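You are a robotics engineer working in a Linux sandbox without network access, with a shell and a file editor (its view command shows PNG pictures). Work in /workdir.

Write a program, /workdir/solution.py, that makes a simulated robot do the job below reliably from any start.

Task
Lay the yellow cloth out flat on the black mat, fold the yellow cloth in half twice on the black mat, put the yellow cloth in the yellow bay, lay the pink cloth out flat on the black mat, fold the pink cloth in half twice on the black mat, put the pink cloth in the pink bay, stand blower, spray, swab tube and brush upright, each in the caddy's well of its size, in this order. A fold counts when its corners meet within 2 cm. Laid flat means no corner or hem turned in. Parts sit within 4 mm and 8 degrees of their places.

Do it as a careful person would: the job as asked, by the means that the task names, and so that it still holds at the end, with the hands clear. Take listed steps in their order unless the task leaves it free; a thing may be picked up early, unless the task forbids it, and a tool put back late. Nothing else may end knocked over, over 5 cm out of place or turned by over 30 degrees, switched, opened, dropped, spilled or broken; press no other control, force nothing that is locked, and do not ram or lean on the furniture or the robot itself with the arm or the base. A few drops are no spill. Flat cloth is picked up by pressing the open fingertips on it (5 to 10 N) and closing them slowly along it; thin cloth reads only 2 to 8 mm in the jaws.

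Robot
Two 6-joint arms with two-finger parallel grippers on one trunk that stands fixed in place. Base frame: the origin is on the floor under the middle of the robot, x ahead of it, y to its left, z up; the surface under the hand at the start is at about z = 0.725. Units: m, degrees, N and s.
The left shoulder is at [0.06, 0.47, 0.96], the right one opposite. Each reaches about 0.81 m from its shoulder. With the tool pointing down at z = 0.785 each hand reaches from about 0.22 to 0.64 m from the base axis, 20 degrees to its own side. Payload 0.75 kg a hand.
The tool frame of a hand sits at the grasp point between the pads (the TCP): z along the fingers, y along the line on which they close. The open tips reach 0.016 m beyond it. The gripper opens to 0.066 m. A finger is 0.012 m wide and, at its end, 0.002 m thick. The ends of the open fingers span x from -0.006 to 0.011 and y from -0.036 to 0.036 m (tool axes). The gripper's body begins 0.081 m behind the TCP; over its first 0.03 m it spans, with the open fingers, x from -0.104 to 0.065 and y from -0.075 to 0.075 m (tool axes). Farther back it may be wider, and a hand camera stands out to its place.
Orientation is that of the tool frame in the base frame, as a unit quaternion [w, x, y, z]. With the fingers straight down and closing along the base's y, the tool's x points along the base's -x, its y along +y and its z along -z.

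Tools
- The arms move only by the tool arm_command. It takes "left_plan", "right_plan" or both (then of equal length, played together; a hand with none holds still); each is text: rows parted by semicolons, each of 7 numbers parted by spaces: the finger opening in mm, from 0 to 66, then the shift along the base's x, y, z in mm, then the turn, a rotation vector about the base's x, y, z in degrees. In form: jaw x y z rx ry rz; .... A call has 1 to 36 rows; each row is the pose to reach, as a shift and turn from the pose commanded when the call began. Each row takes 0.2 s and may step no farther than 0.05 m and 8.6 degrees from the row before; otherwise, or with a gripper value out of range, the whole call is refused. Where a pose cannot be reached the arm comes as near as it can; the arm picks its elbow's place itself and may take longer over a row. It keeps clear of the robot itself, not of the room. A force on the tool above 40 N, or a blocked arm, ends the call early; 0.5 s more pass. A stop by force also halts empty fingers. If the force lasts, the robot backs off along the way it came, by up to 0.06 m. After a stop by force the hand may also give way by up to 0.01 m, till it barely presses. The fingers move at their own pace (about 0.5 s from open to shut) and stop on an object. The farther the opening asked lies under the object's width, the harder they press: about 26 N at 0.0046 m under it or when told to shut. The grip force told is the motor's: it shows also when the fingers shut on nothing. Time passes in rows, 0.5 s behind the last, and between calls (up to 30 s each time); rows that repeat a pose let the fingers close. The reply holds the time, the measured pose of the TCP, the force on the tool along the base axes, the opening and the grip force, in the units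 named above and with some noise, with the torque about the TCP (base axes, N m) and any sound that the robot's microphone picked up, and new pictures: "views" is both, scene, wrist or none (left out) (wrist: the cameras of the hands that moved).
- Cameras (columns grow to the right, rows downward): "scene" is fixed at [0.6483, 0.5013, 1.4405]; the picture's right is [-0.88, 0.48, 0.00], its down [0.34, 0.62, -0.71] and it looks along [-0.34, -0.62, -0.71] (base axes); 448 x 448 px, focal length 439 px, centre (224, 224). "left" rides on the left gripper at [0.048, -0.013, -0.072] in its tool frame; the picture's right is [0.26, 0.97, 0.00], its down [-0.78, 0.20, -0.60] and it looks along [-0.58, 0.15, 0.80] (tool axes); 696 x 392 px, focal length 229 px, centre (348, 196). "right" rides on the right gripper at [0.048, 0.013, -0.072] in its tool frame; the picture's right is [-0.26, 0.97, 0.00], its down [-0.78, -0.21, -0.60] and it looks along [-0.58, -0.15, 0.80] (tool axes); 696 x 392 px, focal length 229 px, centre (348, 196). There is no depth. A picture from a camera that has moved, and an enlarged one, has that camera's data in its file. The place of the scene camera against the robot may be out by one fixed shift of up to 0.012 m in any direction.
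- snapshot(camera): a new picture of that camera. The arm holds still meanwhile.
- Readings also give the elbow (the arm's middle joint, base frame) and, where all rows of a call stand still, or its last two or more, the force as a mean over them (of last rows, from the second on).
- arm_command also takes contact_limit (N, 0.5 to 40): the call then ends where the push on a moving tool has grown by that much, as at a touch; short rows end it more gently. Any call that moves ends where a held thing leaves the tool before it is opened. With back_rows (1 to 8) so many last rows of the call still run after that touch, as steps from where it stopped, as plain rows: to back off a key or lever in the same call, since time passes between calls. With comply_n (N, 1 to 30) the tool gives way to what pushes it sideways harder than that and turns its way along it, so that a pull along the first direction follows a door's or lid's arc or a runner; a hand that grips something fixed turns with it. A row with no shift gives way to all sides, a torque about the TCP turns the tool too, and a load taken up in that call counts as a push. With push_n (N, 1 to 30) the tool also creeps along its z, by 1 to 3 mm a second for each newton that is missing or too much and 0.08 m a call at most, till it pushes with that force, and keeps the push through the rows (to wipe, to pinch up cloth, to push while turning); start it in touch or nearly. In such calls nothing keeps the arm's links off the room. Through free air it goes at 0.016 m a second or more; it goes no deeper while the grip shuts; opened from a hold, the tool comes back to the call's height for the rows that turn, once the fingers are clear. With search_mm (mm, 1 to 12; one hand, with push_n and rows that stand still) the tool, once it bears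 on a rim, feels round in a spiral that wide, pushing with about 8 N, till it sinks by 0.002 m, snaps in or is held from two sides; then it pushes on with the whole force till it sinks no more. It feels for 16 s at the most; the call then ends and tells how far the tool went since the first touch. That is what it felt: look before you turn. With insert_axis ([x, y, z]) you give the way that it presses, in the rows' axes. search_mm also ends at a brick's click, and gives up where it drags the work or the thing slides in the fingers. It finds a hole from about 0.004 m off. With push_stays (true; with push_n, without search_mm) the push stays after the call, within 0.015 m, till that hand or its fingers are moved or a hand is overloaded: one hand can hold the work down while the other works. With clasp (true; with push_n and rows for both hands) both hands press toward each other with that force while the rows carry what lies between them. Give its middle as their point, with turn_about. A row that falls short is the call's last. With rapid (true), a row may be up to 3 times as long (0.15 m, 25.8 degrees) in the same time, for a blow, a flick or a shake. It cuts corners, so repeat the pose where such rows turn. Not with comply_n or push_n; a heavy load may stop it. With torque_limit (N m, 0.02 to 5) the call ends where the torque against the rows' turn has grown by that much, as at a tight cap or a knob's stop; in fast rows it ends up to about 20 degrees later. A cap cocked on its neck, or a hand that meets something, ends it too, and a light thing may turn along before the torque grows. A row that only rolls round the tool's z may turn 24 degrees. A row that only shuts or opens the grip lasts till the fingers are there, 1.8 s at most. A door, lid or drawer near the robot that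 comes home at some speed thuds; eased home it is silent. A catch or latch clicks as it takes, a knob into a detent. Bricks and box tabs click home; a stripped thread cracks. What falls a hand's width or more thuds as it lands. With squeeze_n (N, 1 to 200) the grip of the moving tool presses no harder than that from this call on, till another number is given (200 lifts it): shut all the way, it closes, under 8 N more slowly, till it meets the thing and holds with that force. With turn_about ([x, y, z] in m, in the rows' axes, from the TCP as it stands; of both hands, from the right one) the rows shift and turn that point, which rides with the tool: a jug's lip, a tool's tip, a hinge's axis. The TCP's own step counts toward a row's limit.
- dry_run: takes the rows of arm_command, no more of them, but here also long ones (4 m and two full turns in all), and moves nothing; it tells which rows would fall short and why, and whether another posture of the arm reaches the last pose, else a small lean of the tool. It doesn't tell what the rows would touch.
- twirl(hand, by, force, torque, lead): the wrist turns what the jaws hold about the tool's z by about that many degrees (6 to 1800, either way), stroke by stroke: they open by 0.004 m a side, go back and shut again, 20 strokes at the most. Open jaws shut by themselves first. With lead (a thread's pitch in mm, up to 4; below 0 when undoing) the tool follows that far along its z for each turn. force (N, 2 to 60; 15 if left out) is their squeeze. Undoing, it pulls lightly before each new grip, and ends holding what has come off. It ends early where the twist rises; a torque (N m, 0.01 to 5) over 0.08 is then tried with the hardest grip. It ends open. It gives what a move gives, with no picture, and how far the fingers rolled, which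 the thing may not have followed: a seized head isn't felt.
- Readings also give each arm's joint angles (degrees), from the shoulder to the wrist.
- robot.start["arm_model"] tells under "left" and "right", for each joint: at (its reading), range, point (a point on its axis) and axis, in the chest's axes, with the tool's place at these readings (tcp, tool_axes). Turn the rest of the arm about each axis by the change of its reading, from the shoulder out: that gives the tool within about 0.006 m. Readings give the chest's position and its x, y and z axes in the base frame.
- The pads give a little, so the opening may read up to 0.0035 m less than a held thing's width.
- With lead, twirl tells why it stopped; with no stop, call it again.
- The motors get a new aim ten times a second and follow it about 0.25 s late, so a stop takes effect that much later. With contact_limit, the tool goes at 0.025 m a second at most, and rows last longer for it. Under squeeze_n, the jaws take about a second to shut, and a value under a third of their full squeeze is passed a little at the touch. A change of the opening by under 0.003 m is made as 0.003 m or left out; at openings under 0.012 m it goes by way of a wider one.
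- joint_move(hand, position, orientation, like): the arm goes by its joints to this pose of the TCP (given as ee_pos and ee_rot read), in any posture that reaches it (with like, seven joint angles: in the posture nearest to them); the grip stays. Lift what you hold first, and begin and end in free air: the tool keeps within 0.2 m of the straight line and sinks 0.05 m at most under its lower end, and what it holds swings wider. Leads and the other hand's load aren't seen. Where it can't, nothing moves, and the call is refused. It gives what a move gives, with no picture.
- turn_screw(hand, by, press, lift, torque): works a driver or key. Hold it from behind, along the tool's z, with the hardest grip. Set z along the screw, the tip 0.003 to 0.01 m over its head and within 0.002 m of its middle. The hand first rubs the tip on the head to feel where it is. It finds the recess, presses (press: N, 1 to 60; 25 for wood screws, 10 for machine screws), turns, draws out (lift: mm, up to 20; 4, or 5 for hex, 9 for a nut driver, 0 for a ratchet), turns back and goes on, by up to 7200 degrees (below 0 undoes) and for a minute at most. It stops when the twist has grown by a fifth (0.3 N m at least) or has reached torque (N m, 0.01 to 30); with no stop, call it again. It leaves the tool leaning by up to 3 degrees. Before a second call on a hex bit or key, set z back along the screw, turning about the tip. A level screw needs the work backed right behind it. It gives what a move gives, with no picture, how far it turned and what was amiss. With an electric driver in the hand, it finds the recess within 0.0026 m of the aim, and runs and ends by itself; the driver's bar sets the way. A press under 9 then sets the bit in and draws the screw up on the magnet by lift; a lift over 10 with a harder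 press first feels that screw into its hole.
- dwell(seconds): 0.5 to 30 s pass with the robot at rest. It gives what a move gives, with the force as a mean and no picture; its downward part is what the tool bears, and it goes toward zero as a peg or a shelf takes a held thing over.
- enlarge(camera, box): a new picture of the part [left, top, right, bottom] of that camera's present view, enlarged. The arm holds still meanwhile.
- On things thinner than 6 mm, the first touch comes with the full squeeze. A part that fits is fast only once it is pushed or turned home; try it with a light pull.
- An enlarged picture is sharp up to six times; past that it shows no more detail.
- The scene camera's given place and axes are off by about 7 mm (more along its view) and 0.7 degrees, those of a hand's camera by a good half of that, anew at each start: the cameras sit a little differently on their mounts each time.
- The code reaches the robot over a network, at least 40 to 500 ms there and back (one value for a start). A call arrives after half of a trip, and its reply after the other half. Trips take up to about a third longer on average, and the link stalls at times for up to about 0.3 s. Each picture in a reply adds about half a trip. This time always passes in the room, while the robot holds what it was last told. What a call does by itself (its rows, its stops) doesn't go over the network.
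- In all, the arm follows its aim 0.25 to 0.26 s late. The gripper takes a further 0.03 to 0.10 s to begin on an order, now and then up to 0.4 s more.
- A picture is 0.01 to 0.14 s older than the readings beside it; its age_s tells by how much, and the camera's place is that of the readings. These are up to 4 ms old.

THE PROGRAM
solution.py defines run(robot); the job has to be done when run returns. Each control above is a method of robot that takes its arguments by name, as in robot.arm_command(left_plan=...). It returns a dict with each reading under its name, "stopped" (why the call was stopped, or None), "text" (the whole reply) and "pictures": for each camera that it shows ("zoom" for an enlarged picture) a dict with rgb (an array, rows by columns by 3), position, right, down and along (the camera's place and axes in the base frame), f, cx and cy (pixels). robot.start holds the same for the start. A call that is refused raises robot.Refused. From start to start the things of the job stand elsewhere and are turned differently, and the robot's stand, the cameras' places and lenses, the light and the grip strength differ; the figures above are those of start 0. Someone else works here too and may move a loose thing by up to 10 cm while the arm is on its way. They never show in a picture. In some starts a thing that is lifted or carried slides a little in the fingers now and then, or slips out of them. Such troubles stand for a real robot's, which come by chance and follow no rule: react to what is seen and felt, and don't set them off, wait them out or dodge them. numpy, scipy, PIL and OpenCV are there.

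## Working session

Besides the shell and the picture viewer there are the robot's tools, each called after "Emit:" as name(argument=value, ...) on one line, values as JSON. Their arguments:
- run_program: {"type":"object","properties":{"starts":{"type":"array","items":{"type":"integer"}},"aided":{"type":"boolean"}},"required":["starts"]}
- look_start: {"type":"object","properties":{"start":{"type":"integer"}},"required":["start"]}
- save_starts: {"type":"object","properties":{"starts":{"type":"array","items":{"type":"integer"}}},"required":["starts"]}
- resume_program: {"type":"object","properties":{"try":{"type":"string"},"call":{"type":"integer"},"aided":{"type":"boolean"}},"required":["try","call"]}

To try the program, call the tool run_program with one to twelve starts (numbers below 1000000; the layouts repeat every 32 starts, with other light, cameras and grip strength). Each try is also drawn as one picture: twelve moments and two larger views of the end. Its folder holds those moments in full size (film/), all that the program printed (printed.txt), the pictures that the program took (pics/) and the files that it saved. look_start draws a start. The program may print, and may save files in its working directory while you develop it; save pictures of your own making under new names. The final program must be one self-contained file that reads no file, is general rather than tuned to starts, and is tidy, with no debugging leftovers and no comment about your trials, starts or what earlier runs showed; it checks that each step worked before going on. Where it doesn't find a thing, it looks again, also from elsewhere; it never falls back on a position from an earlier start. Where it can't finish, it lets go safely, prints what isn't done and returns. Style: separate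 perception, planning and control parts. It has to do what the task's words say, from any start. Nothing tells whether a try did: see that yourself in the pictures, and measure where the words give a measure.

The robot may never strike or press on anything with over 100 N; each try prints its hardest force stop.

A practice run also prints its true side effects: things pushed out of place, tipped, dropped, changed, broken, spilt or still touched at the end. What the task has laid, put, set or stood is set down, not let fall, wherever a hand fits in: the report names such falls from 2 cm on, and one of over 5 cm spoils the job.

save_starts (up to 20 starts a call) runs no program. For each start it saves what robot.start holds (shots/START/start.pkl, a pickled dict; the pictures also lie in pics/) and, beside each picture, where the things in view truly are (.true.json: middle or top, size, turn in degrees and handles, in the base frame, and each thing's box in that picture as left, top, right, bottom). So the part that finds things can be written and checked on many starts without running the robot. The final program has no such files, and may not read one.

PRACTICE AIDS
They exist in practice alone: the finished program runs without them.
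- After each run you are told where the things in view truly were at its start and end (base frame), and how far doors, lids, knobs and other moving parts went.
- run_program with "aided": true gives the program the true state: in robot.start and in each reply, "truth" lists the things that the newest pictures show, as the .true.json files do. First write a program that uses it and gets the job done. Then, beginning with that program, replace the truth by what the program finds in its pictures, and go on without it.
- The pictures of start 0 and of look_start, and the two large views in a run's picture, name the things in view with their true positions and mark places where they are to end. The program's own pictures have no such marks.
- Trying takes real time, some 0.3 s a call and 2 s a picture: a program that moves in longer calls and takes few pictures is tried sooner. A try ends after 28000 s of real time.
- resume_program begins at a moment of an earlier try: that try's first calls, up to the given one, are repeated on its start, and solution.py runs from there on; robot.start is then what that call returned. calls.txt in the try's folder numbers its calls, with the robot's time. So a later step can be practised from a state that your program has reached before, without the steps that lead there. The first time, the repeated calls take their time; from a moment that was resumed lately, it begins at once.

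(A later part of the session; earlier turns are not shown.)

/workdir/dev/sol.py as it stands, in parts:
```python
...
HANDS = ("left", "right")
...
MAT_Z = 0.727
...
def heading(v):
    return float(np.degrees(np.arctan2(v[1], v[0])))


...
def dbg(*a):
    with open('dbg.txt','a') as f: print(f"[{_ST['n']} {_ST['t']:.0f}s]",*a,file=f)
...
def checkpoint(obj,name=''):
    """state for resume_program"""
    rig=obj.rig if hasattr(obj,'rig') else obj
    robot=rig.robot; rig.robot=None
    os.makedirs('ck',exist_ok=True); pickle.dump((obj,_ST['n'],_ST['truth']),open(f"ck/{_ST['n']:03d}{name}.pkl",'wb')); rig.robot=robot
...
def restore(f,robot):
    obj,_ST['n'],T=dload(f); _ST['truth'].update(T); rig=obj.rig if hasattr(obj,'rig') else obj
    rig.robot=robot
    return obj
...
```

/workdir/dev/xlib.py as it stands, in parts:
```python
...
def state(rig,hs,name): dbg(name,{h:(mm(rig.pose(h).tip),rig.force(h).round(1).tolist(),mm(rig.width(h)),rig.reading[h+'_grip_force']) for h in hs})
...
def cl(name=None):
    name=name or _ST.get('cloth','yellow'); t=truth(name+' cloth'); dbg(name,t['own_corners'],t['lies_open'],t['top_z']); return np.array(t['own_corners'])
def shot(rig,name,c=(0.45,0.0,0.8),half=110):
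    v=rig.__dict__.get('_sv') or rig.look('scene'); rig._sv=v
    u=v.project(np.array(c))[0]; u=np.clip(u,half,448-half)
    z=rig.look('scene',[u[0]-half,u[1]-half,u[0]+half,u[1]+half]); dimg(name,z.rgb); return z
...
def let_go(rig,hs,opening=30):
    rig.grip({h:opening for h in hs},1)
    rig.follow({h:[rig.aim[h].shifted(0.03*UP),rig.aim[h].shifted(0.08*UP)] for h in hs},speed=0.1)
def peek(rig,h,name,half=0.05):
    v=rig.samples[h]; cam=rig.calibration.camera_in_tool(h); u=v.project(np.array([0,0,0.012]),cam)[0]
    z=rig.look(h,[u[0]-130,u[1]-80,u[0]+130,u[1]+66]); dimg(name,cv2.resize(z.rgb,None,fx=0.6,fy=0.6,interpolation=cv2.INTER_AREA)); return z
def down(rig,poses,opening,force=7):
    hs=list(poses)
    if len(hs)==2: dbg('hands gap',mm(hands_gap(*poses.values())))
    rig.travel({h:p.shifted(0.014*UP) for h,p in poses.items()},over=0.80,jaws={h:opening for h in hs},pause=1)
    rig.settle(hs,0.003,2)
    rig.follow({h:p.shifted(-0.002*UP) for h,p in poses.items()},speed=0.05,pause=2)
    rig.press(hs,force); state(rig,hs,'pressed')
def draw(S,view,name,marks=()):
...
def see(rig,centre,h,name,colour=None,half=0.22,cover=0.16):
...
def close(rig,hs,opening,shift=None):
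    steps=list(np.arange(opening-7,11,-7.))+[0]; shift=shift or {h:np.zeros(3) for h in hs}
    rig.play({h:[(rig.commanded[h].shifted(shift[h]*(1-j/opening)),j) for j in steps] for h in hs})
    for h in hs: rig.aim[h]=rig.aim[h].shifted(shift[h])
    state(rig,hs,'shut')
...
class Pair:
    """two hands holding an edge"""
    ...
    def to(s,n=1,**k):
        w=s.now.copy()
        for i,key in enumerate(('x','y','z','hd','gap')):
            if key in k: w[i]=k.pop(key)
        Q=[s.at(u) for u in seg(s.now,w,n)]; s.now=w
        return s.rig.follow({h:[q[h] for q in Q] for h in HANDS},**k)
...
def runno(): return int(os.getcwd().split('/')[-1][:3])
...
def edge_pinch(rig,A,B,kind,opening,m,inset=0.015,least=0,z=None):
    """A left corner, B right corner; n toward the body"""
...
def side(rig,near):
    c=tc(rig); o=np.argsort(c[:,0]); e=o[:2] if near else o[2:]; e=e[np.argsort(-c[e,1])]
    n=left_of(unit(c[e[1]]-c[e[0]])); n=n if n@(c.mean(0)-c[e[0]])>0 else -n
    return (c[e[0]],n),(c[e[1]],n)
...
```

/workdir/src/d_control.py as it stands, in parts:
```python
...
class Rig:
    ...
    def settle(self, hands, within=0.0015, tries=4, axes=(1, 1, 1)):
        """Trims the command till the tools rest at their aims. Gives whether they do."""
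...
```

```bash
cd /workdir && cat dev/xlib.py dev/x12.py dev/dbg.py dev/build.py
```

```text
def variant():
    m=__import__('re').search(r'start(\d+)',os.getcwd()); dbg('cwd',os.getcwd())
    if m: return int(m.group(1))%100
    for k in range(100):
        try: os.mkdir(f'/workdir/dev/locks/{k}'); dbg('variant',k); return k
        except FileExistsError: pass
def begin(robot):
    rig=Rig(robot); rig.samples={h:View(robot.start['pictures'][h],h,rig.calibration,robot.start) for h in HANDS}
    calibrate(rig); checkpoint(rig,'cal'); return rig
def mm(v): return np.round(np.array(v)*1000,1).tolist()
def state(rig,hs,name): dbg(name,{h:(mm(rig.pose(h).tip),rig.force(h).round(1).tolist(),mm(rig.width(h)),rig.reading[h+'_grip_force']) for h in hs})
def pinch(rig,poses,opening=30,force=7):
    hs=list(poses)
    rig.follow({h:[Pose(at_height(rig.aim[h].p,max(rig.aim[h].p[2],0.84)),rig.aim[h].R),p.shifted(0.07*UP),p.shifted(0.012*UP)] for h,p in poses.items()},jaws={h:opening for h in hs},pause=1)
    rig.settle(hs,0.003,2)
    rig.follow({h:p.shifted(-0.002*UP) for h,p in poses.items()},speed=0.05,pause=2)
    rig.press(hs,force); state(rig,hs,'pressed')
    rig.play({h:[(rig.commanded[h],j) for j in list(np.arange(opening-7,11,-7.))+[0]] for h in hs}); state(rig,hs,'shut')
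def cl(name=None):
    name=name or _ST.get('cloth','yellow'); t=truth(name+' cloth'); dbg(name,t['own_corners'],t['lies_open'],t['top_z']); return np.array(t['own_corners'])
def shot(rig,name,c=(0.45,0.0,0.8),half=110):
    v=rig.__dict__.get('_sv') or rig.look('scene'); rig._sv=v
    u=v.project(np.array(c))[0]; u=np.clip(u,half,448-half)
    z=rig.look('scene',[u[0]-half,u[1]-half,u[0]+half,u[1]+half]); dimg(name,z.rgb); return z
def survey(rig,centre,half=0.2,name='s',h='right',cover=0.16):
    centre=np.array(centre)[:2]
    pts=np.array([at_height(centre+cover*np.array([a,b]),MAT_Z) for a in np.linspace(-1,1,7) for b in np.linspace(-1,1,7)])
    P=viewing_pose(rig.kinematics[h],rig.samples[h],pts)
    rig.follow({h:[Pose(at_height(rig.aim[h].p,max(rig.aim[h].p[2],0.85)),rig.aim[h].R),P]},jaws={h:66},pause=2)
    g=Grid(centre-half,centre+half,0.001)
    v=rig.look(h); u=v.project(g.points(MAT_Z)[::20,::20])[0].reshape(-1,2); lo=np.clip(u.min(0),0,[696,392]); hi=np.clip(u.max(0),0,[696,392])
    z=rig.look(h,[*lo,*hi]); im,k=g.sample(z,z.rgb,MAT_Z+0.002); im[~k]//=3; im=im.copy()
    t=truth(_ST.get('cloth','yellow')+' cloth')
    if t:
        for i,c in enumerate(t['own_corners']):
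            u=g.cells(c)[::-1].astype(int); cv2.circle(im,tuple(map(int,u)),3,(0,255,0),1); cv2.putText(im,str(i),tuple(map(int,u+4)),0,0.4,(0,255,255),1)
    dimg(name,im); dsave(name,([(v,z)],dict(_ST['truth']))); return z
def yaw_of(p): return heading(np.cross(p.R[:,1],UP))
def path(rig,ways,**k):
    """ways: hand -> list of (x,y,z,yaw)"""
    return rig.follow({h:[hanging_pose(rig.kinematics[h],np.array(w[:3],float),w[3]) for w in W] for h,W in ways.items()},**k)
def seg(a,b,n): a,b=np.array(a,float),np.array(b,float); return [a+(b-a)*(k+1)/n for k in range(n)]
def here(rig,h): return np.array([*rig.aim[h].tip,yaw_of(rig.aim[h])])
def rapid(rig,ways):
    rows={}
    for h,W in ways.items():
        P=[hanging_pose(rig.kinematics[h],np.array(w[:3],float),w[3]) if not isinstance(w,Pose) else w for w in W]
        rows[h]=[(rig.command_for(h,p),rig.jaw[h]) for p in P]; rig.aim[h]=P[-1]
    return rig.play(rows,rapid=True)
def let_go(rig,hs,opening=30):
    rig.grip({h:opening for h in hs},1)
    rig.follow({h:[rig.aim[h].shifted(0.03*UP),rig.aim[h].shifted(0.08*UP)] for h in hs},speed=0.1)
def peek(rig,h,name,half=0.05):
    v=rig.samples[h]; cam=rig.calibration.camera_in_tool(h); u=v.project(np.array([0,0,0.012]),cam)[0]
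    z=rig.look(h,[u[0]-130,u[1]-80,u[0]+130,u[1]+66]); dimg(name,cv2.resize(z.rgb,None,fx=0.6,fy=0.6,interpolation=cv2.INTER_AREA)); return z
def down(rig,poses,opening,force=7):
    hs=list(poses)
    if len(hs)==2: dbg('hands gap',mm(hands_gap(*poses.values())))
    rig.travel({h:p.shifted(0.014*UP) for h,p in poses.items()},over=0.80,jaws={h:opening for h in hs},pause=1)
    rig.settle(hs,0.003,2)
    rig.follow({h:p.shifted(-0.002*UP) for h,p in poses.items()},speed=0.05,pause=2)
    rig.press(hs,force); state(rig,hs,'pressed')
def draw(S,view,name,marks=()):
    g=S.grid; im,k=g.sample(view,view.rgb,CLOTH_Z); im[~k]//=3; im=im.copy()
    P=lambda p: tuple(int(round(v)) for v in g.cells(p)[::-1])
    for c in S.corners:
        for d in (c.ahead,c.behind): cv2.line(im,P(c.point),P(c.point+0.02*d),(0,120,255),1)
        cv2.putText(im,f'{c.angle:.0f}/{c.crookedness*1000:.1f}',P(c.point-0.012*c.inward+[0,-0.015]),0,0.33,(0,200,255),1)
    t=truth(_ST.get('cloth','yellow')+' cloth')
    if t:
        for i,c in enumerate(t['own_corners']): cv2.circle(im,P(c),3,(0,255,0),1); cv2.putText(im,str(i),P(np.array(c[:2])+0.006),0,0.4,(0,255,0),1)
    for a,b in marks: cv2.line(im,P(a),P(b),(255,0,0),2)
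    dimg(name,im)
def caddy_mask(rig,g):
    loc=rig.calibration.place('caddy').inverse().apply(g.points(0.0))
    return (np.abs(loc[...,0])<0.175)&(np.abs(loc[...,1])<0.095)
def see(rig,centre,h,name,colour=None,half=0.22,cover=0.16):
    colour=colour or _ST.get('cloth','yellow'); centre=np.array(centre)[:2]
    pts=np.array([at_height(centre+cover*np.array([a,b]),MAT_Z) for a in np.linspace(-1,1,7) for b in np.linspace(-1,1,7)])
    P=viewing_pose(rig.kinematics[h],rig.samples[h],pts); o='left' if h=='right' else 'right'
    rig.travel({h:P,o:REST[o]},jaws={h:66},pause=2)
    g=Grid(centre-half,centre+half,0.001)
    u=rig.samples[h].project(g.points(MAT_Z)[::20,::20],rig.pose(h)@rig.calibration.camera_in_tool(h))[0].reshape(-1,2); lo=np.clip(u.min(0),0,[696,392]); hi=np.clip(u.max(0),0,[696,392])
    z=rig.look(h,[*lo,*hi]); S=cloth_silhouette(z,colour,g,barred=caddy_mask(rig,g)); S.view=z
    dsave(name,(z,g,dict(_ST['truth']))); dbg('see',name,'area %.2f hidden %.3f'%(S.area/0.0625,S.hidden))
    if truth(colour+' cloth'): cl()
    return S
def close(rig,hs,opening,shift=None):
    steps=list(np.arange(opening-7,11,-7.))+[0]; shift=shift or {h:np.zeros(3) for h in hs}
    rig.play({h:[(rig.commanded[h].shifted(shift[h]*(1-j/opening)),j) for j in steps] for h in hs})
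    for h in hs: rig.aim[h]=rig.aim[h].shifted(shift[h])
    state(rig,hs,'shut')
def surface(rig,xy):
    loc=rig.calibration.place('mat').inverse().apply(at_height(xy,0))
    return MAT_Z if np.all(np.abs(loc[:2])<MAT_SIZE/2) else TABLE_Z
def tips(pose,w): return (pose.tip-pose.R[:,1]*w/2000)[:2],(pose.tip+pose.R[:,1]*w/2000)[:2]
def corner_grip(rig,h,S,point,inward,opening=45):
    for d in np.arange(0.022,0.05,0.002):
        a,b=S.section(point+d*inward,left_of(inward),0.04)
        if b-a>=opening/1000: break
    xy=point+d*inward+left_of(inward)*(a+b)/2
    P=pinching_poses(rig.kinematics[h],at_height(xy,surface(rig,xy)),heading(inward)+90)
    return P[0] if P else None
def lift_check(rig,hs):
    rig.follow({h:rig.aim[h].shifted(0.04*UP) for h in hs},speed=0.08); state(rig,hs,'lifted')
    return all(rig.width(h)>0.0008 for h in hs)
def near_yaw(arm,tip,yaw):
    r=radial(arm,tip); return r+wrap(yaw-r)
def one_hand(rig,h,pose,body,start,end,hang,twist=0,opening=45):
    """body: direction from the grip to the cloth's body"""
    arm=rig.kinematics[h]
    down(rig,{h:pose},opening); close(rig,[h],opening)
    if not lift_check(rig,[h]): let_go(rig,[h],45); return False
    a=here(rig,h); a[3]=near_yaw(arm,a,a[3]); start,end=np.array(start),np.array(end)
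    yaw=near_yaw(arm,(start+end)/2,a[3]+heading(start-end)-heading(body)+twist); r=radial(arm,(start+end)/2)
    yaw=r+np.clip(yaw-r,-135,135); dbg('yaw',a[3],yaw)
    top=np.array([*(0.6*a[:2]+0.4*start),MAT_Z+hang,(a[3]+yaw)/2]); s=np.array([*start,MAT_Z+hang-0.01,yaw]); e=np.array([*end,MAT_Z+0.018,yaw])
    path(rig,{h:seg(a,top,3)+seg(top,s,2)},pause=4); state(rig,[h],'hang')
    path(rig,{h:seg(s,e,8)},speed=0.2); state(rig,[h],'laid'); let_go(rig,[h],45); return True
def edge_grips(rig,S,A,B,opening=45,inset=0.015,outer=0.0,least=0):
    """A,B rim points, body on the left of A->B"""
    along=unit(B-A); n=left_of(along); G=[]
    for p,u in ((A,along),(B,-along)):
        for d in np.arange(inset,0.06,0.002):
            a,b=S.section(p+d*u+0.02*n,n,0.05)
            if b-a>=0.032: break
        mid=min(a-outer+opening/2000,(a+b)/2) if b-a<opening/1000 else a-outer+opening/2000
        G.append(p+d*u+(0.02+mid)*n)
    G.sort(key=lambda p:-p[1]); poses={}
    for h,xy in zip(HANDS,G):
        arm=rig.kinematics[h]; tip=at_height(xy,surface(rig,xy)); P=pinching_poses(arm,tip,heading(n))
        if not P: dbg('no grip',h,xy); return None
        p=P[0][1]; lean=np.degrees(np.arccos(-p.R[2,2]))
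        if lean<least: p=tip_pose(tip,tool_axes(yaw_of(p),least))
        poses[h]=p; dbg(h,'grip',xy,'yaw %.0f lean %.0f'%(yaw_of(p),max(lean,least)))
    return poses,n
def spread(rig,poses,n,start,end,slack=0.004,opening=45,hang=0.275,lean=14,shift=0.0):
    """lays with the held edge along y; start,end: middles"""
    down(rig,poses,opening); close(rig,HANDS,opening,{h:at_height(n*shift,0) for h in HANDS})
    if not lift_check(rig,HANDS): let_go(rig,HANDS,45); return False
    A={h:here(rig,h) for h in HANDS}; m0=(A['left']+A['right'])[:2]/2; v=(A['left']-A['right'])[:2]; gap=norm(v)-slack; h0=heading(v)
    def at(m,z,hd):
        out={}
        for h,sg in zip(HANDS,(1,-1)):
            arm=rig.kinematics[h]; tip=at_height(m+sg*gap/2*direction(hd),z)
            for l in range(lean,81,2):
                p=tip_pose(tip,tool_axes(A[h][3]+hd-h0,l,radial(arm,tip)))
                if arm.inverse(p)[1]>0.015: break
            out[h]=p
        return out
    def go(W,**k): Q=[at(w[:2],w[2],w[3]) for w in W]; return rig.follow({h:[q[h] for q in Q] for h in HANDS},**k)
    a=np.array([*m0,A['left'][2],h0]); s=np.array([*start,MAT_Z+hang,90]); top=np.array([*(0.4*m0+0.6*np.array(start)),MAT_Z+hang+0.01,(h0+90)/2]); e=np.array([*end,MAT_Z+0.012,90])
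    go(seg(a,top,4)+seg(top,s,2),speed=0.15,pause=5); state(rig,HANDS,'hang'); shot(rig,'hang2',at_height(start,0.88),120)
    go(seg(s,e,8),speed=0.15,pause=1); state(rig,HANDS,'laid'); let_go(rig,HANDS,45); return True
class Pair:
    """two hands holding an edge"""
    def __init__(s,rig,lean=14):
        s.rig=rig; s.A={h:here(rig,h) for h in HANDS}; A=s.A; s.lean=lean
        v=(A['left']-A['right'])[:2]; s.h0=heading(v); s.now=np.array([*((A['left']+A['right'])[:2]/2),A['left'][2],s.h0,norm(v)])
    def at(s,w):
        out={}
        for h,sg in zip(HANDS,(1,-1)):
            arm=s.rig.kinematics[h]; tip=at_height(w[:2]+sg*w[4]/2*direction(w[3]),w[2])
            for l in range(s.lean,81,2):
                p=tip_pose(tip,tool_axes(s.A[h][3]+w[3]-s.h0,l,radial(arm,tip)))
                if arm.inverse(p)[1]>0.015: break
            out[h]=p
        return out
    def to(s,n=1,**k):
        w=s.now.copy()
        for i,key in enumerate(('x','y','z','hd','gap')):
            if key in k: w[i]=k.pop(key)
        Q=[s.at(u) for u in seg(s.now,w,n)]; s.now=w
        return s.rig.follow({h:[q[h] for q in Q] for h in HANDS},**k)
    def fast(s,offs):
        Q=[s.at(s.now+np.array([*o,0,0])) for o in offs]; s.now=s.now+np.array([*offs[-1],0,0])
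        return rapid(s.rig,{h:[q[h] for q in Q] for h in HANDS})
    def gap(s): return norm(s.rig.pose('left').tip-s.rig.pose('right').tip)
def runno(): return int(os.getcwd().split('/')[-1][:3])
def tc(rig):
    """true corners in my frame"""
    c=np.array(truth(_ST.get('cloth','yellow')+' cloth')['own_corners']); m=truth('black mat')['top']
    x,y,a=rig.calibration.values['mat','place']
    return (c[:,:2]-m[:2])@about_z(np.degrees(a))[:2,:2].T+[x,y]
def edge_pinch(rig,A,B,kind,opening,m,inset=0.015,least=0,z=None):
    """A left corner, B right corner; n toward the body"""
    poses={}; drift={}
    for h,p,u,n in (('left',A[0],unit(B[0]-A[0]),A[1]),('right',B[0],unit(A[0]-B[0]),B[1])):
        w=opening/2000
        if kind=='diag': xy=p+unit(u+n)*(w+m); clo=heading(u-n); dr=(u+n)*w*0.707
        if kind=='hem': xy=p+u*inset+n*(w+m); clo=heading(n); dr=n*w
        if kind=='par': xy=p+n*inset+u*(w+m); clo=heading(u); dr=u*w
        tip=at_height(xy,z or surface(rig,xy)); P=pinching_poses(rig.kinematics[h],tip,clo)
        if not P: dbg('no grip',h,xy); return None
        q=P[0][1]; lean=np.degrees(np.arccos(-q.R[2,2]))
        if lean<least: q=tip_pose(tip,tool_axes(yaw_of(q),least))
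        poses[h]=q; drift[h]=at_height(dr,0); dbg(h,'grip',xy,'yaw %.0f lean %.0f'%(yaw_of(q),max(lean,least)))
    return poses,drift
def side(rig,near):
    c=tc(rig); o=np.argsort(c[:,0]); e=o[:2] if near else o[2:]; e=e[np.argsort(-c[e,1])]
    n=left_of(unit(c[e[1]]-c[e[0]])); n=n if n@(c.mean(0)-c[e[0]])>0 else -n
    return (c[e[0]],n),(c[e[1]],n)
def tauten(rig,p,want=10):
    for k in range(8):
        d=direction(p.now[3]); pull=(rig.force('right')-rig.force('left'))[:2]@d
        if k and pull>want: break
        p.to(gap=p.now[4]+0.012,speed=0.05,pause=1)
    dbg('taut',k,mm(p.now[4]),mm(p.gap()),round(pull,1)); p.now[4]=p.gap()
exec(open('/workdir/dev/xlib.py').read())
def cycle(rig,near,kind,opening,m,rel):
    dbg('CYCLE',near,kind,opening,m,rel)
    G=edge_pinch(rig,*side(rig,near),kind,opening,m,least=12 if kind=='hem' else 0)
    if not G: return
    down(rig,G[0],opening); close(rig,HANDS,opening,G[1])
    if not lift_check(rig,HANDS): let_go(rig,HANDS,45)
    else:
        p=Pair(rig,lean=12 if kind=='hem' else 0); xs,xe=(0.60,0.32) if near else (0.28,0.56)
        p.to(4,x=(xs+0.45)/2,y=-0.04,z=0.99,hd=90); tauten(rig,p)
        p.to(2,x=xs,z=0.975,gap=p.now[4]-0.006,pause=3); cl()
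        p.to(8,x=xe,y=-0.05,z=MAT_Z+0.012,speed=0.15,pause=1); cl(); state(rig,HANDS,'laid')
        if rel=='air': let_go(rig,HANDS,opening)
        if rel=='press':
            Q={}
            for h in HANDS:
                tip=at_height(rig.aim[h].tip,MAT_Z-0.002); P=pinching_poses(rig.kinematics[h],tip,yaw_of(rig.aim[h])+90); q=P[0][1]
                Q[h]=tip_pose(tip,tool_axes(yaw_of(q),12)) if kind=='hem' and P[0][0]<16 else q
            rig.follow(Q,speed=0.05,pause=1); rig.press(HANDS,5)
            rig.play({h:[(rig.commanded[h].shifted(-G[1][h]*j/opening),j) for j in np.linspace(0,opening,6)[2:]] for h in HANDS})
            for h in HANDS: rig.aim[h]=rig.aim[h].shifted(-G[1][h])
            rig.follow({h:rig.aim[h].shifted(0.06*UP) for h in HANDS},speed=0.1)
    S=see(rig,(0.44,-0.05),'right','flat'); draw(S,S.view,'flat'); checkpoint(rig)
def run(robot):
    rig=restore('/workdir/runs/015_start200/ck/128.pkl',robot)
    plans=[[('diag',45,0.003,'air'),('diag',45,0.003,'press'),('diag',35,0.003,'air')],[('hem',36,-0.008,'air'),('hem',40,0.006,'press'),('par',40,0.0,'air')]][runno()%2]
    near=True
    for pl in plans: cycle(rig,near,*pl); near=not near
import pickle, time, os, traceback
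np.set_printoptions(precision=4,suppress=True,linewidth=200)
_ST={'n':0,'log':[],'truth':{},'t':0,'img':0}
def dbg(*a):
    with open('dbg.txt','a') as f: print(f"[{_ST['n']} {_ST['t']:.0f}s]",*a,file=f)
def dimg(name,im):
    _ST['img']+=1
    os.makedirs('d',exist_ok=True); cv2.imwrite(f"d/{_ST['n']:03d}_{name}.png",im[...,::-1] if im.ndim==3 else im)
def dsave(name,obj):
    os.makedirs('d',exist_ok=True); pickle.dump(obj,open(f"d/{_ST['n']:03d}_{name}.pkl",'wb'))
def _truth(r):
    T=r.get('truth')
    if isinstance(T,dict): T=T.get('things',[])
    for t in T or []: _ST['truth'][t['name']]=t
def truth(n): return _ST['truth'].get(n)
class Tap:
    def __init__(s,robot): s._r=robot; s.start=robot.start; s.Refused=robot.Refused; _truth(robot.start)
    def __getattr__(s,n):
        f=getattr(s._r,n)
        def g(**k):
            t=time.time()
            try: r=f(**k)
            except Exception as e:
                _ST['n']+=1; dbg('REFUSED',n,e); raise
            _ST['n']+=1; _ST['t']=r.get('time',_ST['t']); _truth(r)
            _ST['log'].append((_ST['n'],n,k,{a:b for a,b in r.items() if a!='pictures'},time.time()-t))
            return r
        return g
def checkpoint(obj,name=''):
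    """state for resume_program"""
    rig=obj.rig if hasattr(obj,'rig') else obj
    robot=rig.robot; rig.robot=None
    os.makedirs('ck',exist_ok=True); pickle.dump((obj,_ST['n'],_ST['truth']),open(f"ck/{_ST['n']:03d}{name}.pkl",'wb')); rig.robot=robot
class _U(pickle.Unpickler):
    def find_class(s,m,n):
        if n in globals() and isinstance(globals()[n],type) and not m.startswith(('numpy','scipy','builtins')): return globals()[n]
        return super().find_class(m,n)
def dload(f): return _U(open(f,'rb')).load()
def restore(f,robot):
    obj,_ST['n'],T=dload(f); _ST['truth'].update(T); rig=obj.rig if hasattr(obj,'rig') else obj
    rig.robot=robot
    return obj
def wrap_run(f):
    def run(robot):
        import sys,types
        m=sys.modules.get(Pose.__module__)
        if m is None or getattr(m,'Pose',None) is not Pose:
            m=types.ModuleType(Pose.__module__); m.__dict__.update(globals()); sys.modules[Pose.__module__]=m
        t=time.time()
        try: f(Tap(robot))
        except Exception:
            dbg(traceback.format_exc()); raise
        finally:
            dbg('real time %.0f cpu %.0f'%(time.time()-t,time.process_time())); pickle.dump(_ST['log'],open('log.pkl','wb'))
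    return run
"""build.py [exp file]: dev build keeps #dbg lines; 'final' strips them"""
import sys,glob,re
src=''.join(open(f).read() for f in sorted(glob.glob('/workdir/src/*.py')))
mode=sys.argv[1] if len(sys.argv)>1 else 'dev'
if mode=='final':
    out='\n'.join(l for l in src.split('\n') if not l.rstrip().endswith('#dbg'))
    open('/workdir/solution.py','w').write(out)
else:
    out=src+'\n\n'+open('/workdir/dev/dbg.py').read()
    open('/workdir/dev/sol.py','w').write(out)
    if mode=='lib': sys.exit()
    if mode!='dev': out+='\n\n'+open(mode).read()
    out+='\n\nrun=wrap_run(run)\n'
    open('/workdir/solution.py','w').write(out)
```

```bash
cd /workdir && cat dev/x10.py dev/runs.py dev/crop.py dev/lg.py dev/last.sh dev/m.py; ls runs/017_start200 runs/017_start200/d; tail -30 runs/017_start200/dbg.txt; python3 -c "
import json;T=json.load(open([f for f in __import__('glob').glob('shots/0/pics/*scene.true.json')][0]));print(json.dumps(T)[:3500])"
```

```text
exec(open('/workdir/dev/xlib.py').read())
def run(robot):
    V=variant(); colour='yellow' if V%2==0 else 'pink'; _ST['cloth']=colour; twist=[0,180,90][(V//2)%3]; dbg('VARIANT',colour,twist)
    rig=begin(robot); mat=rig.calibration.values['mat','place'][:2]
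    S=see(rig,mat+([0.03,0.24] if colour=='yellow' else [-0.03,0.36]),'left','init')
    O=cloth_silhouette(S.view,'pink' if colour=='yellow' else 'yellow',S.grid)
    C=[]
    for c in S.corners:
        g=corner_grip(rig,'left',S,c.point,unit(unit(S.centre-c.point)+c.inward))
        if g and np.linalg.norm(O.rim-g[1].tip[:2],axis=1).min()>0.045: C.append((norm(c.point-S.centre)-0.002*g[0],c,g[1]))
    _,c,p=max(C,key=lambda e:e[0]); draw(S,S.view,'init',[tips(p,45)])
    end=(0.44,0.10) if colour=='yellow' else (0.33,0.03)
    start=(0.37,-0.13) if colour=='yellow' else (0.33,-0.13)
    if colour=='pink':
        end=(0.50,-0.02); start=(0.31,-0.10)
    if not one_hand(rig,'left',p,c.inward,start,end,0.35): return
    S=see(rig,(np.array(start)+end)/2,'right','comet'); checkpoint(rig)
    c=max(S.corners,key=lambda c:norm(c.point-end)); g=corner_grip(rig,'right',S,c.point,c.inward); draw(S,S.view,'comet',[tips(g[1],45)])
    start=(0.35,0.09); end=(0.46,-0.21)
    if not one_hand(rig,'right',g[1],c.inward,start,end,0.36,twist): return
    S=see(rig,(0.41,-0.07),'right','kite',cover=0.17); checkpoint(rig)
    C=min(S.corners,key=lambda c:norm(c.point-end)); T=max(S.corners,key=lambda c:norm(c.point-end))
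    ax=unit(T.point-C.point); far=-left_of(ax); rel=S.rim-C.point; ok=(np.linalg.norm(rel,axis=1)>0.22)&(np.linalg.norm(rel,axis=1)<0.28)
    Vp=S.rim[np.where(ok,rel@far,-1).argmax()]
    G=edge_grips(rig,S,C.point,Vp,least=12); draw(S,S.view,'kite',[tips(p,45) for p in G[0].values()] if G else [])
    if not G or not spread(rig,*G,(0.30,-0.02),(0.56,-0.02)): return
    S=see(rig,(0.43,-0.02),'right','half'); checkpoint(rig)
    cs=S.corners; pairs=[(a,b) for a in cs for b in cs if a is not b and left_of(b.point-a.point)@(S.centre-a.point)>0 and left_of(unit(b.point-a.point))[0]>0.6]
    a,b=min(pairs,key=lambda e:abs(norm(e[0].point-e[1].point)-0.245)+0.0005*(abs(e[0].angle-90)+abs(e[1].angle-90)))
    G=edge_grips(rig,S,a.point,b.point,least=12); draw(S,S.view,'half',[tips(p,45) for p in G[0].values()] if G else [])
    if not G or not spread(rig,*G,(0.58,mat[1]+0.06),(mat[0]-0.12,mat[1]+0.03)): return
    S=see(rig,mat+[-0.01,0.03],'right','flat'); draw(S,S.view,'flat'); checkpoint(rig)
"""runs.py NNN [grep] : dbg of all starts of a run + montage rows"""
import sys,glob,re,cv2,numpy as np,os
n=sys.argv[1]; pat=sys.argv[2] if len(sys.argv)>2 else '.'; ipat=sys.argv[3] if len(sys.argv)>3 else '.'; sc=float(sys.argv[4]) if len(sys.argv)>4 else 0.7
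rows=[]
for r in sorted(glob.glob(f'/workdir/runs/{n}_*'),key=lambda r:int(r.split('start')[-1])):
    if len(sys.argv)>5 and r.split('start')[-1] not in sys.argv[5].split(','): continue
    print('==',os.path.basename(r))
    if os.path.exists(r+'/dbg.txt'):
        for l in open(r+'/dbg.txt'):
            if re.search(pat,l) and not re.search(r'\] (cwd|mat |caddy |left \d+ \[|right \d+ \[)|^(left_|right_|ri$|time)',l): print(l.rstrip()[:230].replace("'",""))
    ims=[]
    for f in sorted(glob.glob(r+'/d/*.png')):
        if not re.search(ipat,os.path.basename(f)): continue
        im=cv2.imread(f); k=440*sc/im.shape[0]; im=cv2.resize(im,None,fx=k,fy=k,interpolation=cv2.INTER_AREA)[:int(440*sc)-1]
        cv2.putText(im,r.split('start')[-1]+' '+os.path.basename(f)[:-4],(2,11),0,0.4,(255,255,0),1); ims.append(im)
    if ims: rows.append(np.hstack(ims))
if rows:
    W=max(r.shape[1] for r in rows); lim=max(W,1900); out=[]; cur=None
    for r in rows:
        if cur is not None and cur.shape[1]+r.shape[1]<=lim: cur=np.hstack([cur,r])
        else:
            if cur is not None: out.append(cur)
            cur=r
    out.append(cur); W=max(r.shape[1] for r in out)
    cv2.imwrite('/workdir/view/a.png',np.vstack([np.pad(r,((0,0),(0,W-r.shape[1]),(0,0))) for r in out]))
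"""crop.py scale cols pkl... : rectified crops around the cloth"""
import sys,glob; sys.path.insert(0,'/workdir/dev')
from sol import *
step=float(sys.argv[1]); cols=int(sys.argv[2]); ims=[]
for a in sys.argv[3:]:
  for f in sorted(glob.glob('/workdir/runs/'+a+'*.pkl')):
    z,g,T=dload(f)[:3]; best=None
    for col in ('yellow','pink'):
        S=cloth_silhouette(z,col,g)
        if S and (best is None or norm(S.centre-(g.low+g.high)/2)<norm(best.centre-(g.low+g.high)/2)): best=S
    G=Grid(best.centre-0.16,best.centre+0.16,step/1000); im,k=G.sample(z,z.rgb,CLOTH_Z); im=im.copy(); n=int(320/step)-1
    cv2.putText(im,f.split('/runs/')[1].replace('/d/',' ')[:-4],(2,12),0,0.45,(0,255,255),1); ims.append(im[:n,:n])
while len(ims)%cols: ims.append(ims[0]*0)
cv2.imwrite('/workdir/view/a.png',np.vstack([np.hstack(ims[i:i+cols]) for i in range(0,len(ims),cols)])[...,::-1])
import sys,pickle,glob,re,numpy as np
r=glob.glob(f'/workdir/runs/{sys.argv[1]}*')[0]; a,b=int(sys.argv[2]),int(sys.argv[3]); h=sys.argv[4] if len(sys.argv)>4 else None
for n,name,k,rep,t in pickle.load(open(r+'/log.pkl','rb')):
    if a<=n<=b:
        extra=[l for l in rep['text'].split('\n') if not re.match(r'(left_|right_|time|chest)',l)]
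        print(n,name,rep.get('time'),{x:(v.count(';')+1 if 'plan' in x else v) for x,v in k.items()},' | '.join(extra)[:300])
        if h and h+'_ee_pos' in rep: print('    ',rep[h+'_ee_pos'],rep[h+'_joint angles'],rep[h+'_ft_force'],rep[h+'_width'],rep[h+'_grip_force'])
R=$(ls -d runs/* | tail -1); echo $R; cut -c1-260 $R/dbg.txt | grep -v '^left_\|^ri$\|^right_'; ls $R/ck 2>/dev/null | tr '\n' ' '; python3 dev/m.py view/a.png ${1:-3} ${2:-1} $R/d/*.png
import sys, numpy as np
from PIL import Image, ImageDraw
out=sys.argv[1]; cols=int(sys.argv[2]); scale=float(sys.argv[3]); fs=sys.argv[4:]
ims=[Image.open(f).convert('RGB') for f in fs]
ims=[i.resize((int(i.width*scale),int(i.height*scale)),Image.LANCZOS) for i in ims]
w=max(i.width for i in ims); h=max(i.height for i in ims)
M=Image.new('RGB',(w*cols,h*((len(ims)+cols-1)//cols)))
for k,(i,f) in enumerate(zip(ims,fs)):
    ImageDraw.Draw(i).text((3,3),f.split('/')[-1][:-4],fill=(0,255,255))
    M.paste(i,(k%cols*w,k//cols*h))
M.save(out)
runs/017_start200:
calls.txt
ck
d
dbg.txt
film
film.png
log.pkl
pics
printed.txt
solution.py

runs/017_start200/d:
150_flat.pkl
150_flat.png
173_flat.pkl
173_flat.png
192_flat.pkl
192_flat.png
[146 247s] laid {'left': ([321.9, 64.1, 741.8], [1.0, -0.3, 1.3], 2.8, 4.5), 'right': ([320.9, -162.5, 743.2], [0.8, 1.2, 0.7], 6.8, 10.1)}
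[150 252s] see flat area 1.00 hidden 0.000
[150 252s] yellow [[0.306, 0.088, 0.731], [0.297, -0.158, 0.738], [0.547, -0.155, 0.736], [0.523, 0.094, 0.737]] 0.94 0.747
[150 252s] CYCLE False hem 40 0.006 press
[150 252s] left grip [0.5012 0.0782] yaw -85 lean 12
[150 252s] right grip [ 0.5223 -0.141 ] yaw 95 lean 12
[150 252s] hands gap 47.8
[156 262s] pressed {'left': ([503.6, 75.4, 728.8], [-4.3, 4.0, 6.6], 39.6, 0.5), 'right': ([524.0, -139.8, 732.2], [-4.7, -2.2, 8.3], 40.2, 0.6)}
[157 263s] shut {'left': ([493.5, 74.8, 729.1], [5.0, -2.8, 6.7], 2.6, 8.2), 'right': ([514.4, -143.4, 732.3], [5.4, 3.8, 6.4], 3.2, 11.0)}
[158 264s] lifted {'left': ([481.7, 74.6, 757.6], [-0.5, -0.7, -1.0], 2.6, 7.7), 'right': ([505.3, -144.8, 763.4], [1.3, 1.0, -0.7], 3.2, 10.6)}
[161 268s] taut 2 244.2 228.0 10.9
[162 270s] yellow [[0.315, 0.09, 0.783], [0.301, -0.158, 0.769], [0.295, -0.165, 0.966], [0.305, 0.073, 0.972]] 0.15 0.99
[163 274s] yellow [[0.359, 0.078, 0.726], [0.353, -0.172, 0.738], [0.568, -0.178, 0.728], [0.575, 0.061, 0.729]] 0.84 0.749
[163 274s] laid {'left': ([557.3, 58.9, 735.6], [-3.8, 2.9, 0.8], 2.6, 8.1), 'right': ([558.2, -162.3, 733.6], [-3.9, -2.6, 2.2], 3.2, 10.9)}
[173 288s] see flat area 0.98 hidden 0.000
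[173 288s] yellow [[0.359, 0.08, 0.726], [0.358, -0.171, 0.738], [0.604, -0.172, 0.731], [0.602, 0.062, 0.734]] 0.89 0.75
[173 288s] CYCLE True par 40 0.0 air
[173 288s] left grip [0.3766 0.0616] yaw -0 lean 0
[173 288s] right grip [ 0.3757 -0.1494] yaw -0 lean 0
[173 288s] hands gap 41.0
[178 295s] pressed {'left': ([374.3, 62.5, 728.8], [-3.2, 3.2, 8.1], 39.8, 0.0), 'right': ([375.9, -149.1, 731.8], [-3.1, -2.5, 6.2], 39.8, 0.0)}
[179 297s] shut {'left': ([381.3, 46.5, 729.0], [-2.4, 4.6, 7.9], 2.8, 9.2), 'right': ([383.1, -134.5, 731.7], [-2.7, -5.0, 8.3], 2.2, 17.7)}
[180 298s] lifted {'left': ([377.5, 46.3, 758.0], [0.0, 0.0, -0.8], 2.6, 9.1), 'right': ([378.7, -132.6, 767.1], [0.8, 0.4, -1.9], 2.2, 17.2)}
[186 307s] taut 5 231.0 211.2 12.1
[187 308s] yellow [[0.592, 0.058, 0.959], [0.595, -0.151, 0.957], [0.594, -0.17, 0.768], [0.605, 0.079, 0.766]] 0.19 0.982
[188 312s] yellow [[0.306, 0.053, 0.738], [0.314, -0.168, 0.733], [0.551, -0.181, 0.732], [0.546, 0.071, 0.739]] 0.95 0.754
[188 312s] laid {'left': ([320.1, 53.2, 738.7], [1.6, -0.9, -0.4], 2.6, 8.6), 'right': ([323.9, -153.6, 740.3], [1.6, 0.0, 0.7], 2.2, 16.7)}
[192 318s] see flat area 1.04 hidden 0.000
[192 318s] yellow [[0.302, 0.061, 0.73], [0.306, -0.175, 0.731], [0.551, -0.181, 0.732], [0.545, 0.07, 0.738]] 0.97 0.741
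[192 318s] real time 218 cpu 3
{"time_s": 0.0, "things": [{"name": "yellow cloth", "centre": [0.483, 0.14, 0.74], "corners": [[0.585, 0.089, 0.746], [0.572, 0.178, 0.756], [0.478, 0.23, 0.727], [0.381, 0.099, 0.726]], "top_z": 0.776, "own_corners": [[0.381, 0.099, 0.726], [0.451, 0.147, 0.726], [0.557, 0.076, 0.727], [0.478, 0.23, 0.727]], "lies_open": 0.29, "box": [136, 310, 254, 397]}, {"name": "black mat", "top": [0.45, -0.1, 0.727], "size": [0.326, 0.306], "yaw": -90.0}, {"name": "yellow bay", "top": [0.396, -0.37, 0.729], "size": [0.164, 0.164], "yaw": -90.0}, {"name": "pink cloth", "centre": [0.42, 0.263, 0.741], "corners": [[0.458, 0.194, 0.749], [0.509, 0.29, 0.745], [0.363, 0.324, 0.74], [0.335, 0.236, 0.728]], "top_z": 0.764, "own_corners": [[0.429, 0.337, 0.726], [0.504, 0.282, 0.726], [0.403, 0.32, 0.729], [0.329, 0.294, 0.726]], "lies_open": 0.27, "box": [227, 354, 335, 439]}, {"name": "pink bay", "top": [0.564, -0.37, 0.729], "size": [0.164, 0.164], "yaw": -90.0}, {"name": "air blower", "centre": [0.353, -0.566, 0.777], "size": [0.038, 0.038, 0.104], "yaw": 75.0, "tilt": 0, "foot_top_z": [0.725, 0.829], "box": [125, 110, 140, 137]}, {"name": "screen spray", "centre": [0.422, -0.59, 0.777], "size": [0.032, 0.032, 0.104], "yaw": 162.0, "tilt": 0, "foot_top_z": [0.725, 0.829], "box": [97, 102, 114, 139]}, {"name": "swab tube", "centre": [0.586, -0.548, 0.764], "size": [0.026, 0.026, 0.078], "yaw": 168.0, "tilt": 0, "foot_top_z": [0.725, 0.803], "box": [40, 133, 58, 164]}, {"name": "dusting brush", "centre": [0.493, -0.572, 0.769], "size": [0.021, 0.021, 0.088], "yaw": -78.0, "tilt": 0, "foot_top_z": [0.725, 0.813], "box": [74, 117, 89, 148]}, {"name": "cleaning caddy", "centre": [0.48, -0.396, 0.739], "size": [0.223, 0.34, 0.028], "yaw": -90.0, "tilt": 0, "foot_top_z":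 [0.725, 0.753], "box": [33, 142, 189, 231]}]}
```

```bash
cd /workdir && cat > dev/x13.py <<'E'
exec(open('/workdir/dev/xlib.py').read())
def fold1(rig,near,kind,opening,m,short,apex,zend=0.014):
    dbg('FOLD',near,kind,opening,m,short,apex)
    (a,n),(b,_)=side(rig,near); (c,_),(d,_)=side(rig,not near)
    G=edge_pinch(rig,(a,n),(b,n),kind,opening,m,least=12 if kind=='hem' else 0)
    if not G: return
    down(rig,G[0],opening); close(rig,HANDS,opening,G[1]); cl(); peek(rig,'right','shut')
    p=Pair(rig,lean=12 if kind=='hem' else 0); m0=p.now[:2].copy(); m1=(c+d)/2-n*short
    if kind=='par': p.now[4]+=0
    gap=p.now[4]+(0.02 if kind=='par' else 0)
    mid=(m0+m1)/2
    q=m0+(mid-m0)*0.35; p.to(2,x=q[0],y=q[1],z=MAT_Z+apex*0.5,gap=gap,speed=0.12); state(rig,HANDS,'up')
    p.to(2,x=mid[0],y=mid[1],z=MAT_Z+apex,speed=0.12); cl(); shot(rig,'mid',(0.43,-0.05,0.76),80)
    q=m1+(mid-m1)*0.3; p.to(2,x=q[0],y=q[1],z=MAT_Z+apex*0.5,hd=heading(c-d),speed=0.12)
    p.to(2,x=m1[0],y=m1[1],z=MAT_Z+zend,speed=0.1,pause=1); rig.settle(HANDS,0.003,2); state(rig,HANDS,'laid'); cl(); peek(rig,'right','laid'); shot(rig,'laid',(0.43,-0.05,0.76),80)
    let_go(rig,HANDS,opening)
    S=see(rig,(0.44,-0.05),'right','fold'); draw(S,S.view,'fold'); shot(rig,'end',(0.43,-0.05,0.76),80); checkpoint(rig)
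def run(robot):
    rig=restore('/workdir/runs/017_start200/ck/192.pkl',robot)
    fold1(rig,*[(True,'par',40,0.0,0.02,0.10),(True,'hem',36,-0.008,0.015,0.10),(False,'par',40,0.0,0.02,0.10),(False,'hem',36,-0.008,0.015,0.10)][(runno()-18)%4])
E
python3 dev/build.py dev/x13.py
```

```text
(no output)
```

Emit:
resume_program(try="017_start200", call=192, aided=true)

```text
start 200: the program ran to its end; ended at 345 s after 24 calls; force stops 0; side effects: none; picture: runs/018_start200/film.png
truly, at the start (base frame, m): yellow cloth middle [0.483, 0.14, 0.74], its own corners [[0.381, 0.099, 0.726], [0.451, 0.147, 0.726], [0.557, 0.076, 0.727], [0.478, 0.23, 0.727]], 29% lying open; black mat top [0.45, -0.1, 0.727], turned -90.0 degrees; yellow bay top [0.396, -0.37, 0.729], turned -90.0 degrees; pink cloth middle [0.42, 0.264, 0.741], its own corners [[0.429, 0.337, 0.726], [0.504, 0.282, 0.726], [0.403, 0.32, 0.729], [0.329, 0.294, 0.726]], 27% lying open; pink bay top [0.564, -0.37, 0.729], turned -90.0 degrees; air blower middle [0.302, -0.55, 0.777], turned -26.0 degrees; screen spray middle [0.397, -0.565, 0.777], turned 86.0 degrees; swab tube middle [0.486, -0.576, 0.764], turned -156.0 degrees; dusting brush middle [0.591, -0.569, 0.769], turned -117.0 degrees; cleaning caddy middle [0.48, -0.395, 0.739], turned -90.0 degrees
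truly, at the end (base frame, m): yellow cloth middle [0.503, -0.053, 0.732], its own corners [[0.508, 0.05, 0.735], [0.503, -0.158, 0.736], [0.547, -0.183, 0.733], [0.548, 0.07, 0.737]], 41% lying open; black mat top [0.45, -0.1, 0.727], turned -90.0 degrees; yellow bay top [0.396, -0.37, 0.729], turned -90.0 degrees; pink cloth middle [0.42, 0.263, 0.741], its own corners [[0.429, 0.337, 0.726], [0.506, 0.282, 0.726], [0.404, 0.322, 0.729], [0.329, 0.294, 0.726]], 27% lying open; pink bay top [0.564, -0.37, 0.729], turned -90.0 degrees; air blower middle [0.302, -0.55, 0.777], turned -26.0 degrees; screen spray middle [0.397, -0.565, 0.777], turned 86.0 degrees; swab tube middle [0.486, -0.576, 0.764], turned -156.0 degrees; dusting brush middle [0.591, -0.569, 0.769], turned -117.0 degrees; array drive middle [0.365, 0.473, 0.783], turned -90.0 degrees; array drive middle [0.365, 0.501, 0.783], turned -90.0 degrees; array drive middle [0.365, 0.529, 0.783], turned -90.0 degrees; array drive middle [0.365, 0.557, 0.783], turned -90.0 degrees; memory module middle [0.484, 0.459, 0.748], turned -90.0 degrees; drive rack middle [0.365, 0.515, 0.74], turned -90.0 degrees; boot stick middle [0.52, 0.458, 0.753], turned -90.0 degrees
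```

Emit:
resume_program(try="017_start200", call=192, aided=true)

```text
start 200: the program ran to its end; ended at 342 s after 22 calls; force stops 0; side effects: none; picture: runs/019_start200/film.png
truly, at the start (base frame, m): yellow cloth middle [0.483, 0.14, 0.74], its own corners [[0.381, 0.099, 0.726], [0.451, 0.147, 0.726], [0.557, 0.076, 0.727], [0.478, 0.23, 0.727]], 29% lying open; black mat top [0.45, -0.1, 0.727], turned -90.0 degrees; yellow bay top [0.396, -0.37, 0.729], turned -90.0 degrees; pink cloth middle [0.42, 0.264, 0.741], its own corners [[0.429, 0.337, 0.726], [0.504, 0.282, 0.726], [0.403, 0.32, 0.729], [0.329, 0.294, 0.726]], 27% lying open; pink bay top [0.564, -0.37, 0.729], turned -90.0 degrees; air blower middle [0.302, -0.55, 0.777], turned -26.0 degrees; screen spray middle [0.397, -0.565, 0.777], turned 86.0 degrees; swab tube middle [0.486, -0.576, 0.764], turned -156.0 degrees; dusting brush middle [0.591, -0.569, 0.769], turned -117.0 degrees; cleaning caddy middle [0.48, -0.395, 0.739], turned -90.0 degrees
truly, at the end (base frame, m): yellow cloth middle [0.496, -0.055, 0.732], its own corners [[0.505, 0.062, 0.744], [0.558, -0.166, 0.738], [0.546, -0.184, 0.731], [0.545, 0.067, 0.739]], 47% lying open; black mat top [0.45, -0.1, 0.727], turned -90.0 degrees; yellow bay top [0.396, -0.37, 0.729], turned -90.0 degrees; pink cloth middle [0.42, 0.263, 0.741], its own corners [[0.429, 0.337, 0.726], [0.506, 0.282, 0.726], [0.404, 0.322, 0.729], [0.329, 0.294, 0.726]], 27% lying open; pink bay top [0.564, -0.37, 0.729], turned -90.0 degrees; air blower middle [0.302, -0.55, 0.777], turned -26.0 degrees; screen spray middle [0.397, -0.565, 0.777], turned 86.0 degrees; swab tube middle [0.486, -0.576, 0.764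], turned -156.0 degrees; dusting brush middle [0.591, -0.569, 0.769], turned -117.0 degrees; array drive middle [0.365, 0.473, 0.783], turned -90.0 degrees; array drive middle [0.365, 0.501, 0.783], turned -90.0 degrees; array drive middle [0.365, 0.529, 0.783], turned -90.0 degrees; array drive middle [0.365, 0.557, 0.783], turned -90.0 degrees; memory module middle [0.484, 0.459, 0.748], turned -90.0 degrees; drive rack middle [0.365, 0.515, 0.74], turned -90.0 degrees; boot stick middle [0.52, 0.458, 0.753], turned -90.0 degrees
```

Emit:
resume_program(try="017_start200", call=192, aided=true)

```text
start 200: the program ran to its end; ended at 340 s after 20 calls; force stops 0; side effects: none; picture: runs/020_start200/film.png
truly, at the start (base frame, m): yellow cloth middle [0.483, 0.14, 0.74], its own corners [[0.381, 0.099, 0.726], [0.451, 0.147, 0.726], [0.557, 0.076, 0.727], [0.478, 0.23, 0.727]], 29% lying open; black mat top [0.45, -0.1, 0.727], turned -90.0 degrees; yellow bay top [0.396, -0.37, 0.729], turned -90.0 degrees; pink cloth middle [0.42, 0.264, 0.741], its own corners [[0.429, 0.337, 0.726], [0.504, 0.282, 0.726], [0.403, 0.32, 0.729], [0.329, 0.294, 0.726]], 27% lying open; pink bay top [0.564, -0.37, 0.729], turned -90.0 degrees; air blower middle [0.302, -0.55, 0.777], turned -26.0 degrees; screen spray middle [0.397, -0.565, 0.777], turned 86.0 degrees; swab tube middle [0.486, -0.576, 0.764], turned -156.0 degrees; dusting brush middle [0.591, -0.569, 0.769], turned -117.0 degrees; cleaning caddy middle [0.48, -0.395, 0.739], turned -90.0 degrees
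truly, at the end (base frame, m): yellow cloth middle [0.337, -0.053, 0.732], its own corners [[0.305, 0.073, 0.726], [0.309, -0.178, 0.732], [0.346, -0.165, 0.744], [0.324, 0.051, 0.746]], 40% lying open; black mat top [0.45, -0.1, 0.727], turned -90.0 degrees; yellow bay top [0.396, -0.37, 0.729], turned -90.0 degrees; pink cloth middle [0.42, 0.263, 0.741], its own corners [[0.429, 0.337, 0.726], [0.506, 0.282, 0.726], [0.404, 0.322, 0.729], [0.329, 0.294, 0.726]], 27% lying open; pink bay top [0.564, -0.37, 0.729], turned -90.0 degrees; air blower middle [0.302, -0.55, 0.777], turned -26.0 degrees; screen spray middle [0.397, -0.565, 0.777], turned 86.0 degrees; swab tube middle [0.486, -0.576, 0.764], turned -156.0 degrees; dusting brush middle [0.591, -0.569, 0.769], turned -117.0 degrees; array drive middle [0.365, 0.473, 0.783], turned -90.0 degrees; array drive middle [0.365, 0.501, 0.783], turned -90.0 degrees; array drive middle [0.365, 0.529, 0.783], turned -90.0 degrees; array drive middle [0.365, 0.557, 0.783], turned -90.0 degrees; memory module middle [0.484, 0.459, 0.748], turned -90.0 degrees; drive rack middle [0.365, 0.515, 0.74], turned -90.0 degrees; boot stick middle [0.52, 0.458, 0.753], turned -90.0 degrees
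```

Emit:
resume_program(try="017_start200", call=192, aided=true)

```text
start 200: the program ran to its end; ended at 343 s after 23 calls; force stops 0; side effects: none; picture: runs/021_start200/film.png
truly, at the start (base frame, m): yellow cloth middle [0.483, 0.14, 0.74], its own corners [[0.381, 0.099, 0.726], [0.451, 0.147, 0.726], [0.557, 0.076, 0.727], [0.478, 0.23, 0.727]], 29% lying open; black mat top [0.45, -0.1, 0.727], turned -90.0 degrees; yellow bay top [0.396, -0.37, 0.729], turned -90.0 degrees; pink cloth middle [0.42, 0.264, 0.741], its own corners [[0.429, 0.337, 0.726], [0.504, 0.282, 0.726], [0.403, 0.32, 0.729], [0.329, 0.294, 0.726]], 27% lying open; pink bay top [0.564, -0.37, 0.729], turned -90.0 degrees; air blower middle [0.302, -0.55, 0.777], turned -26.0 degrees; screen spray middle [0.397, -0.565, 0.777], turned 86.0 degrees; swab tube middle [0.486, -0.576, 0.764], turned -156.0 degrees; dusting brush middle [0.591, -0.569, 0.769], turned -117.0 degrees; cleaning caddy middle [0.48, -0.395, 0.739], turned -90.0 degrees
truly, at the end (base frame, m): yellow cloth middle [0.356, -0.051, 0.731], its own corners [[0.3, 0.072, 0.726], [0.309, -0.174, 0.734], [0.323, -0.173, 0.756], [0.327, 0.055, 0.752]], 45% lying open; black mat top [0.45, -0.1, 0.727], turned -90.0 degrees; yellow bay top [0.396, -0.37, 0.729], turned -90.0 degrees; pink cloth middle [0.42, 0.263, 0.741], its own corners [[0.429, 0.337, 0.726], [0.506, 0.282, 0.726], [0.404, 0.322, 0.729], [0.329, 0.294, 0.726]], 27% lying open; pink bay top [0.564, -0.37, 0.729], turned -90.0 degrees; air blower middle [0.302, -0.55, 0.777], turned -26.0 degrees; screen spray middle [0.397, -0.565, 0.777], turned 86.0 degrees; swab tube middle [0.486, -0.576, 0.764],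 turned -156.0 degrees; dusting brush middle [0.591, -0.569, 0.769], turned -117.0 degrees; array drive middle [0.365, 0.473, 0.783], turned -90.0 degrees; array drive middle [0.365, 0.501, 0.783], turned -90.0 degrees; array drive middle [0.365, 0.529, 0.783], turned -90.0 degrees; array drive middle [0.365, 0.557, 0.783], turned -90.0 degrees; memory module middle [0.484, 0.459, 0.748], turned -90.0 degrees; drive rack middle [0.365, 0.515, 0.74], turned -90.0 degrees; boot stick middle [0.52, 0.458, 0.753], turned -90.0 degrees
```

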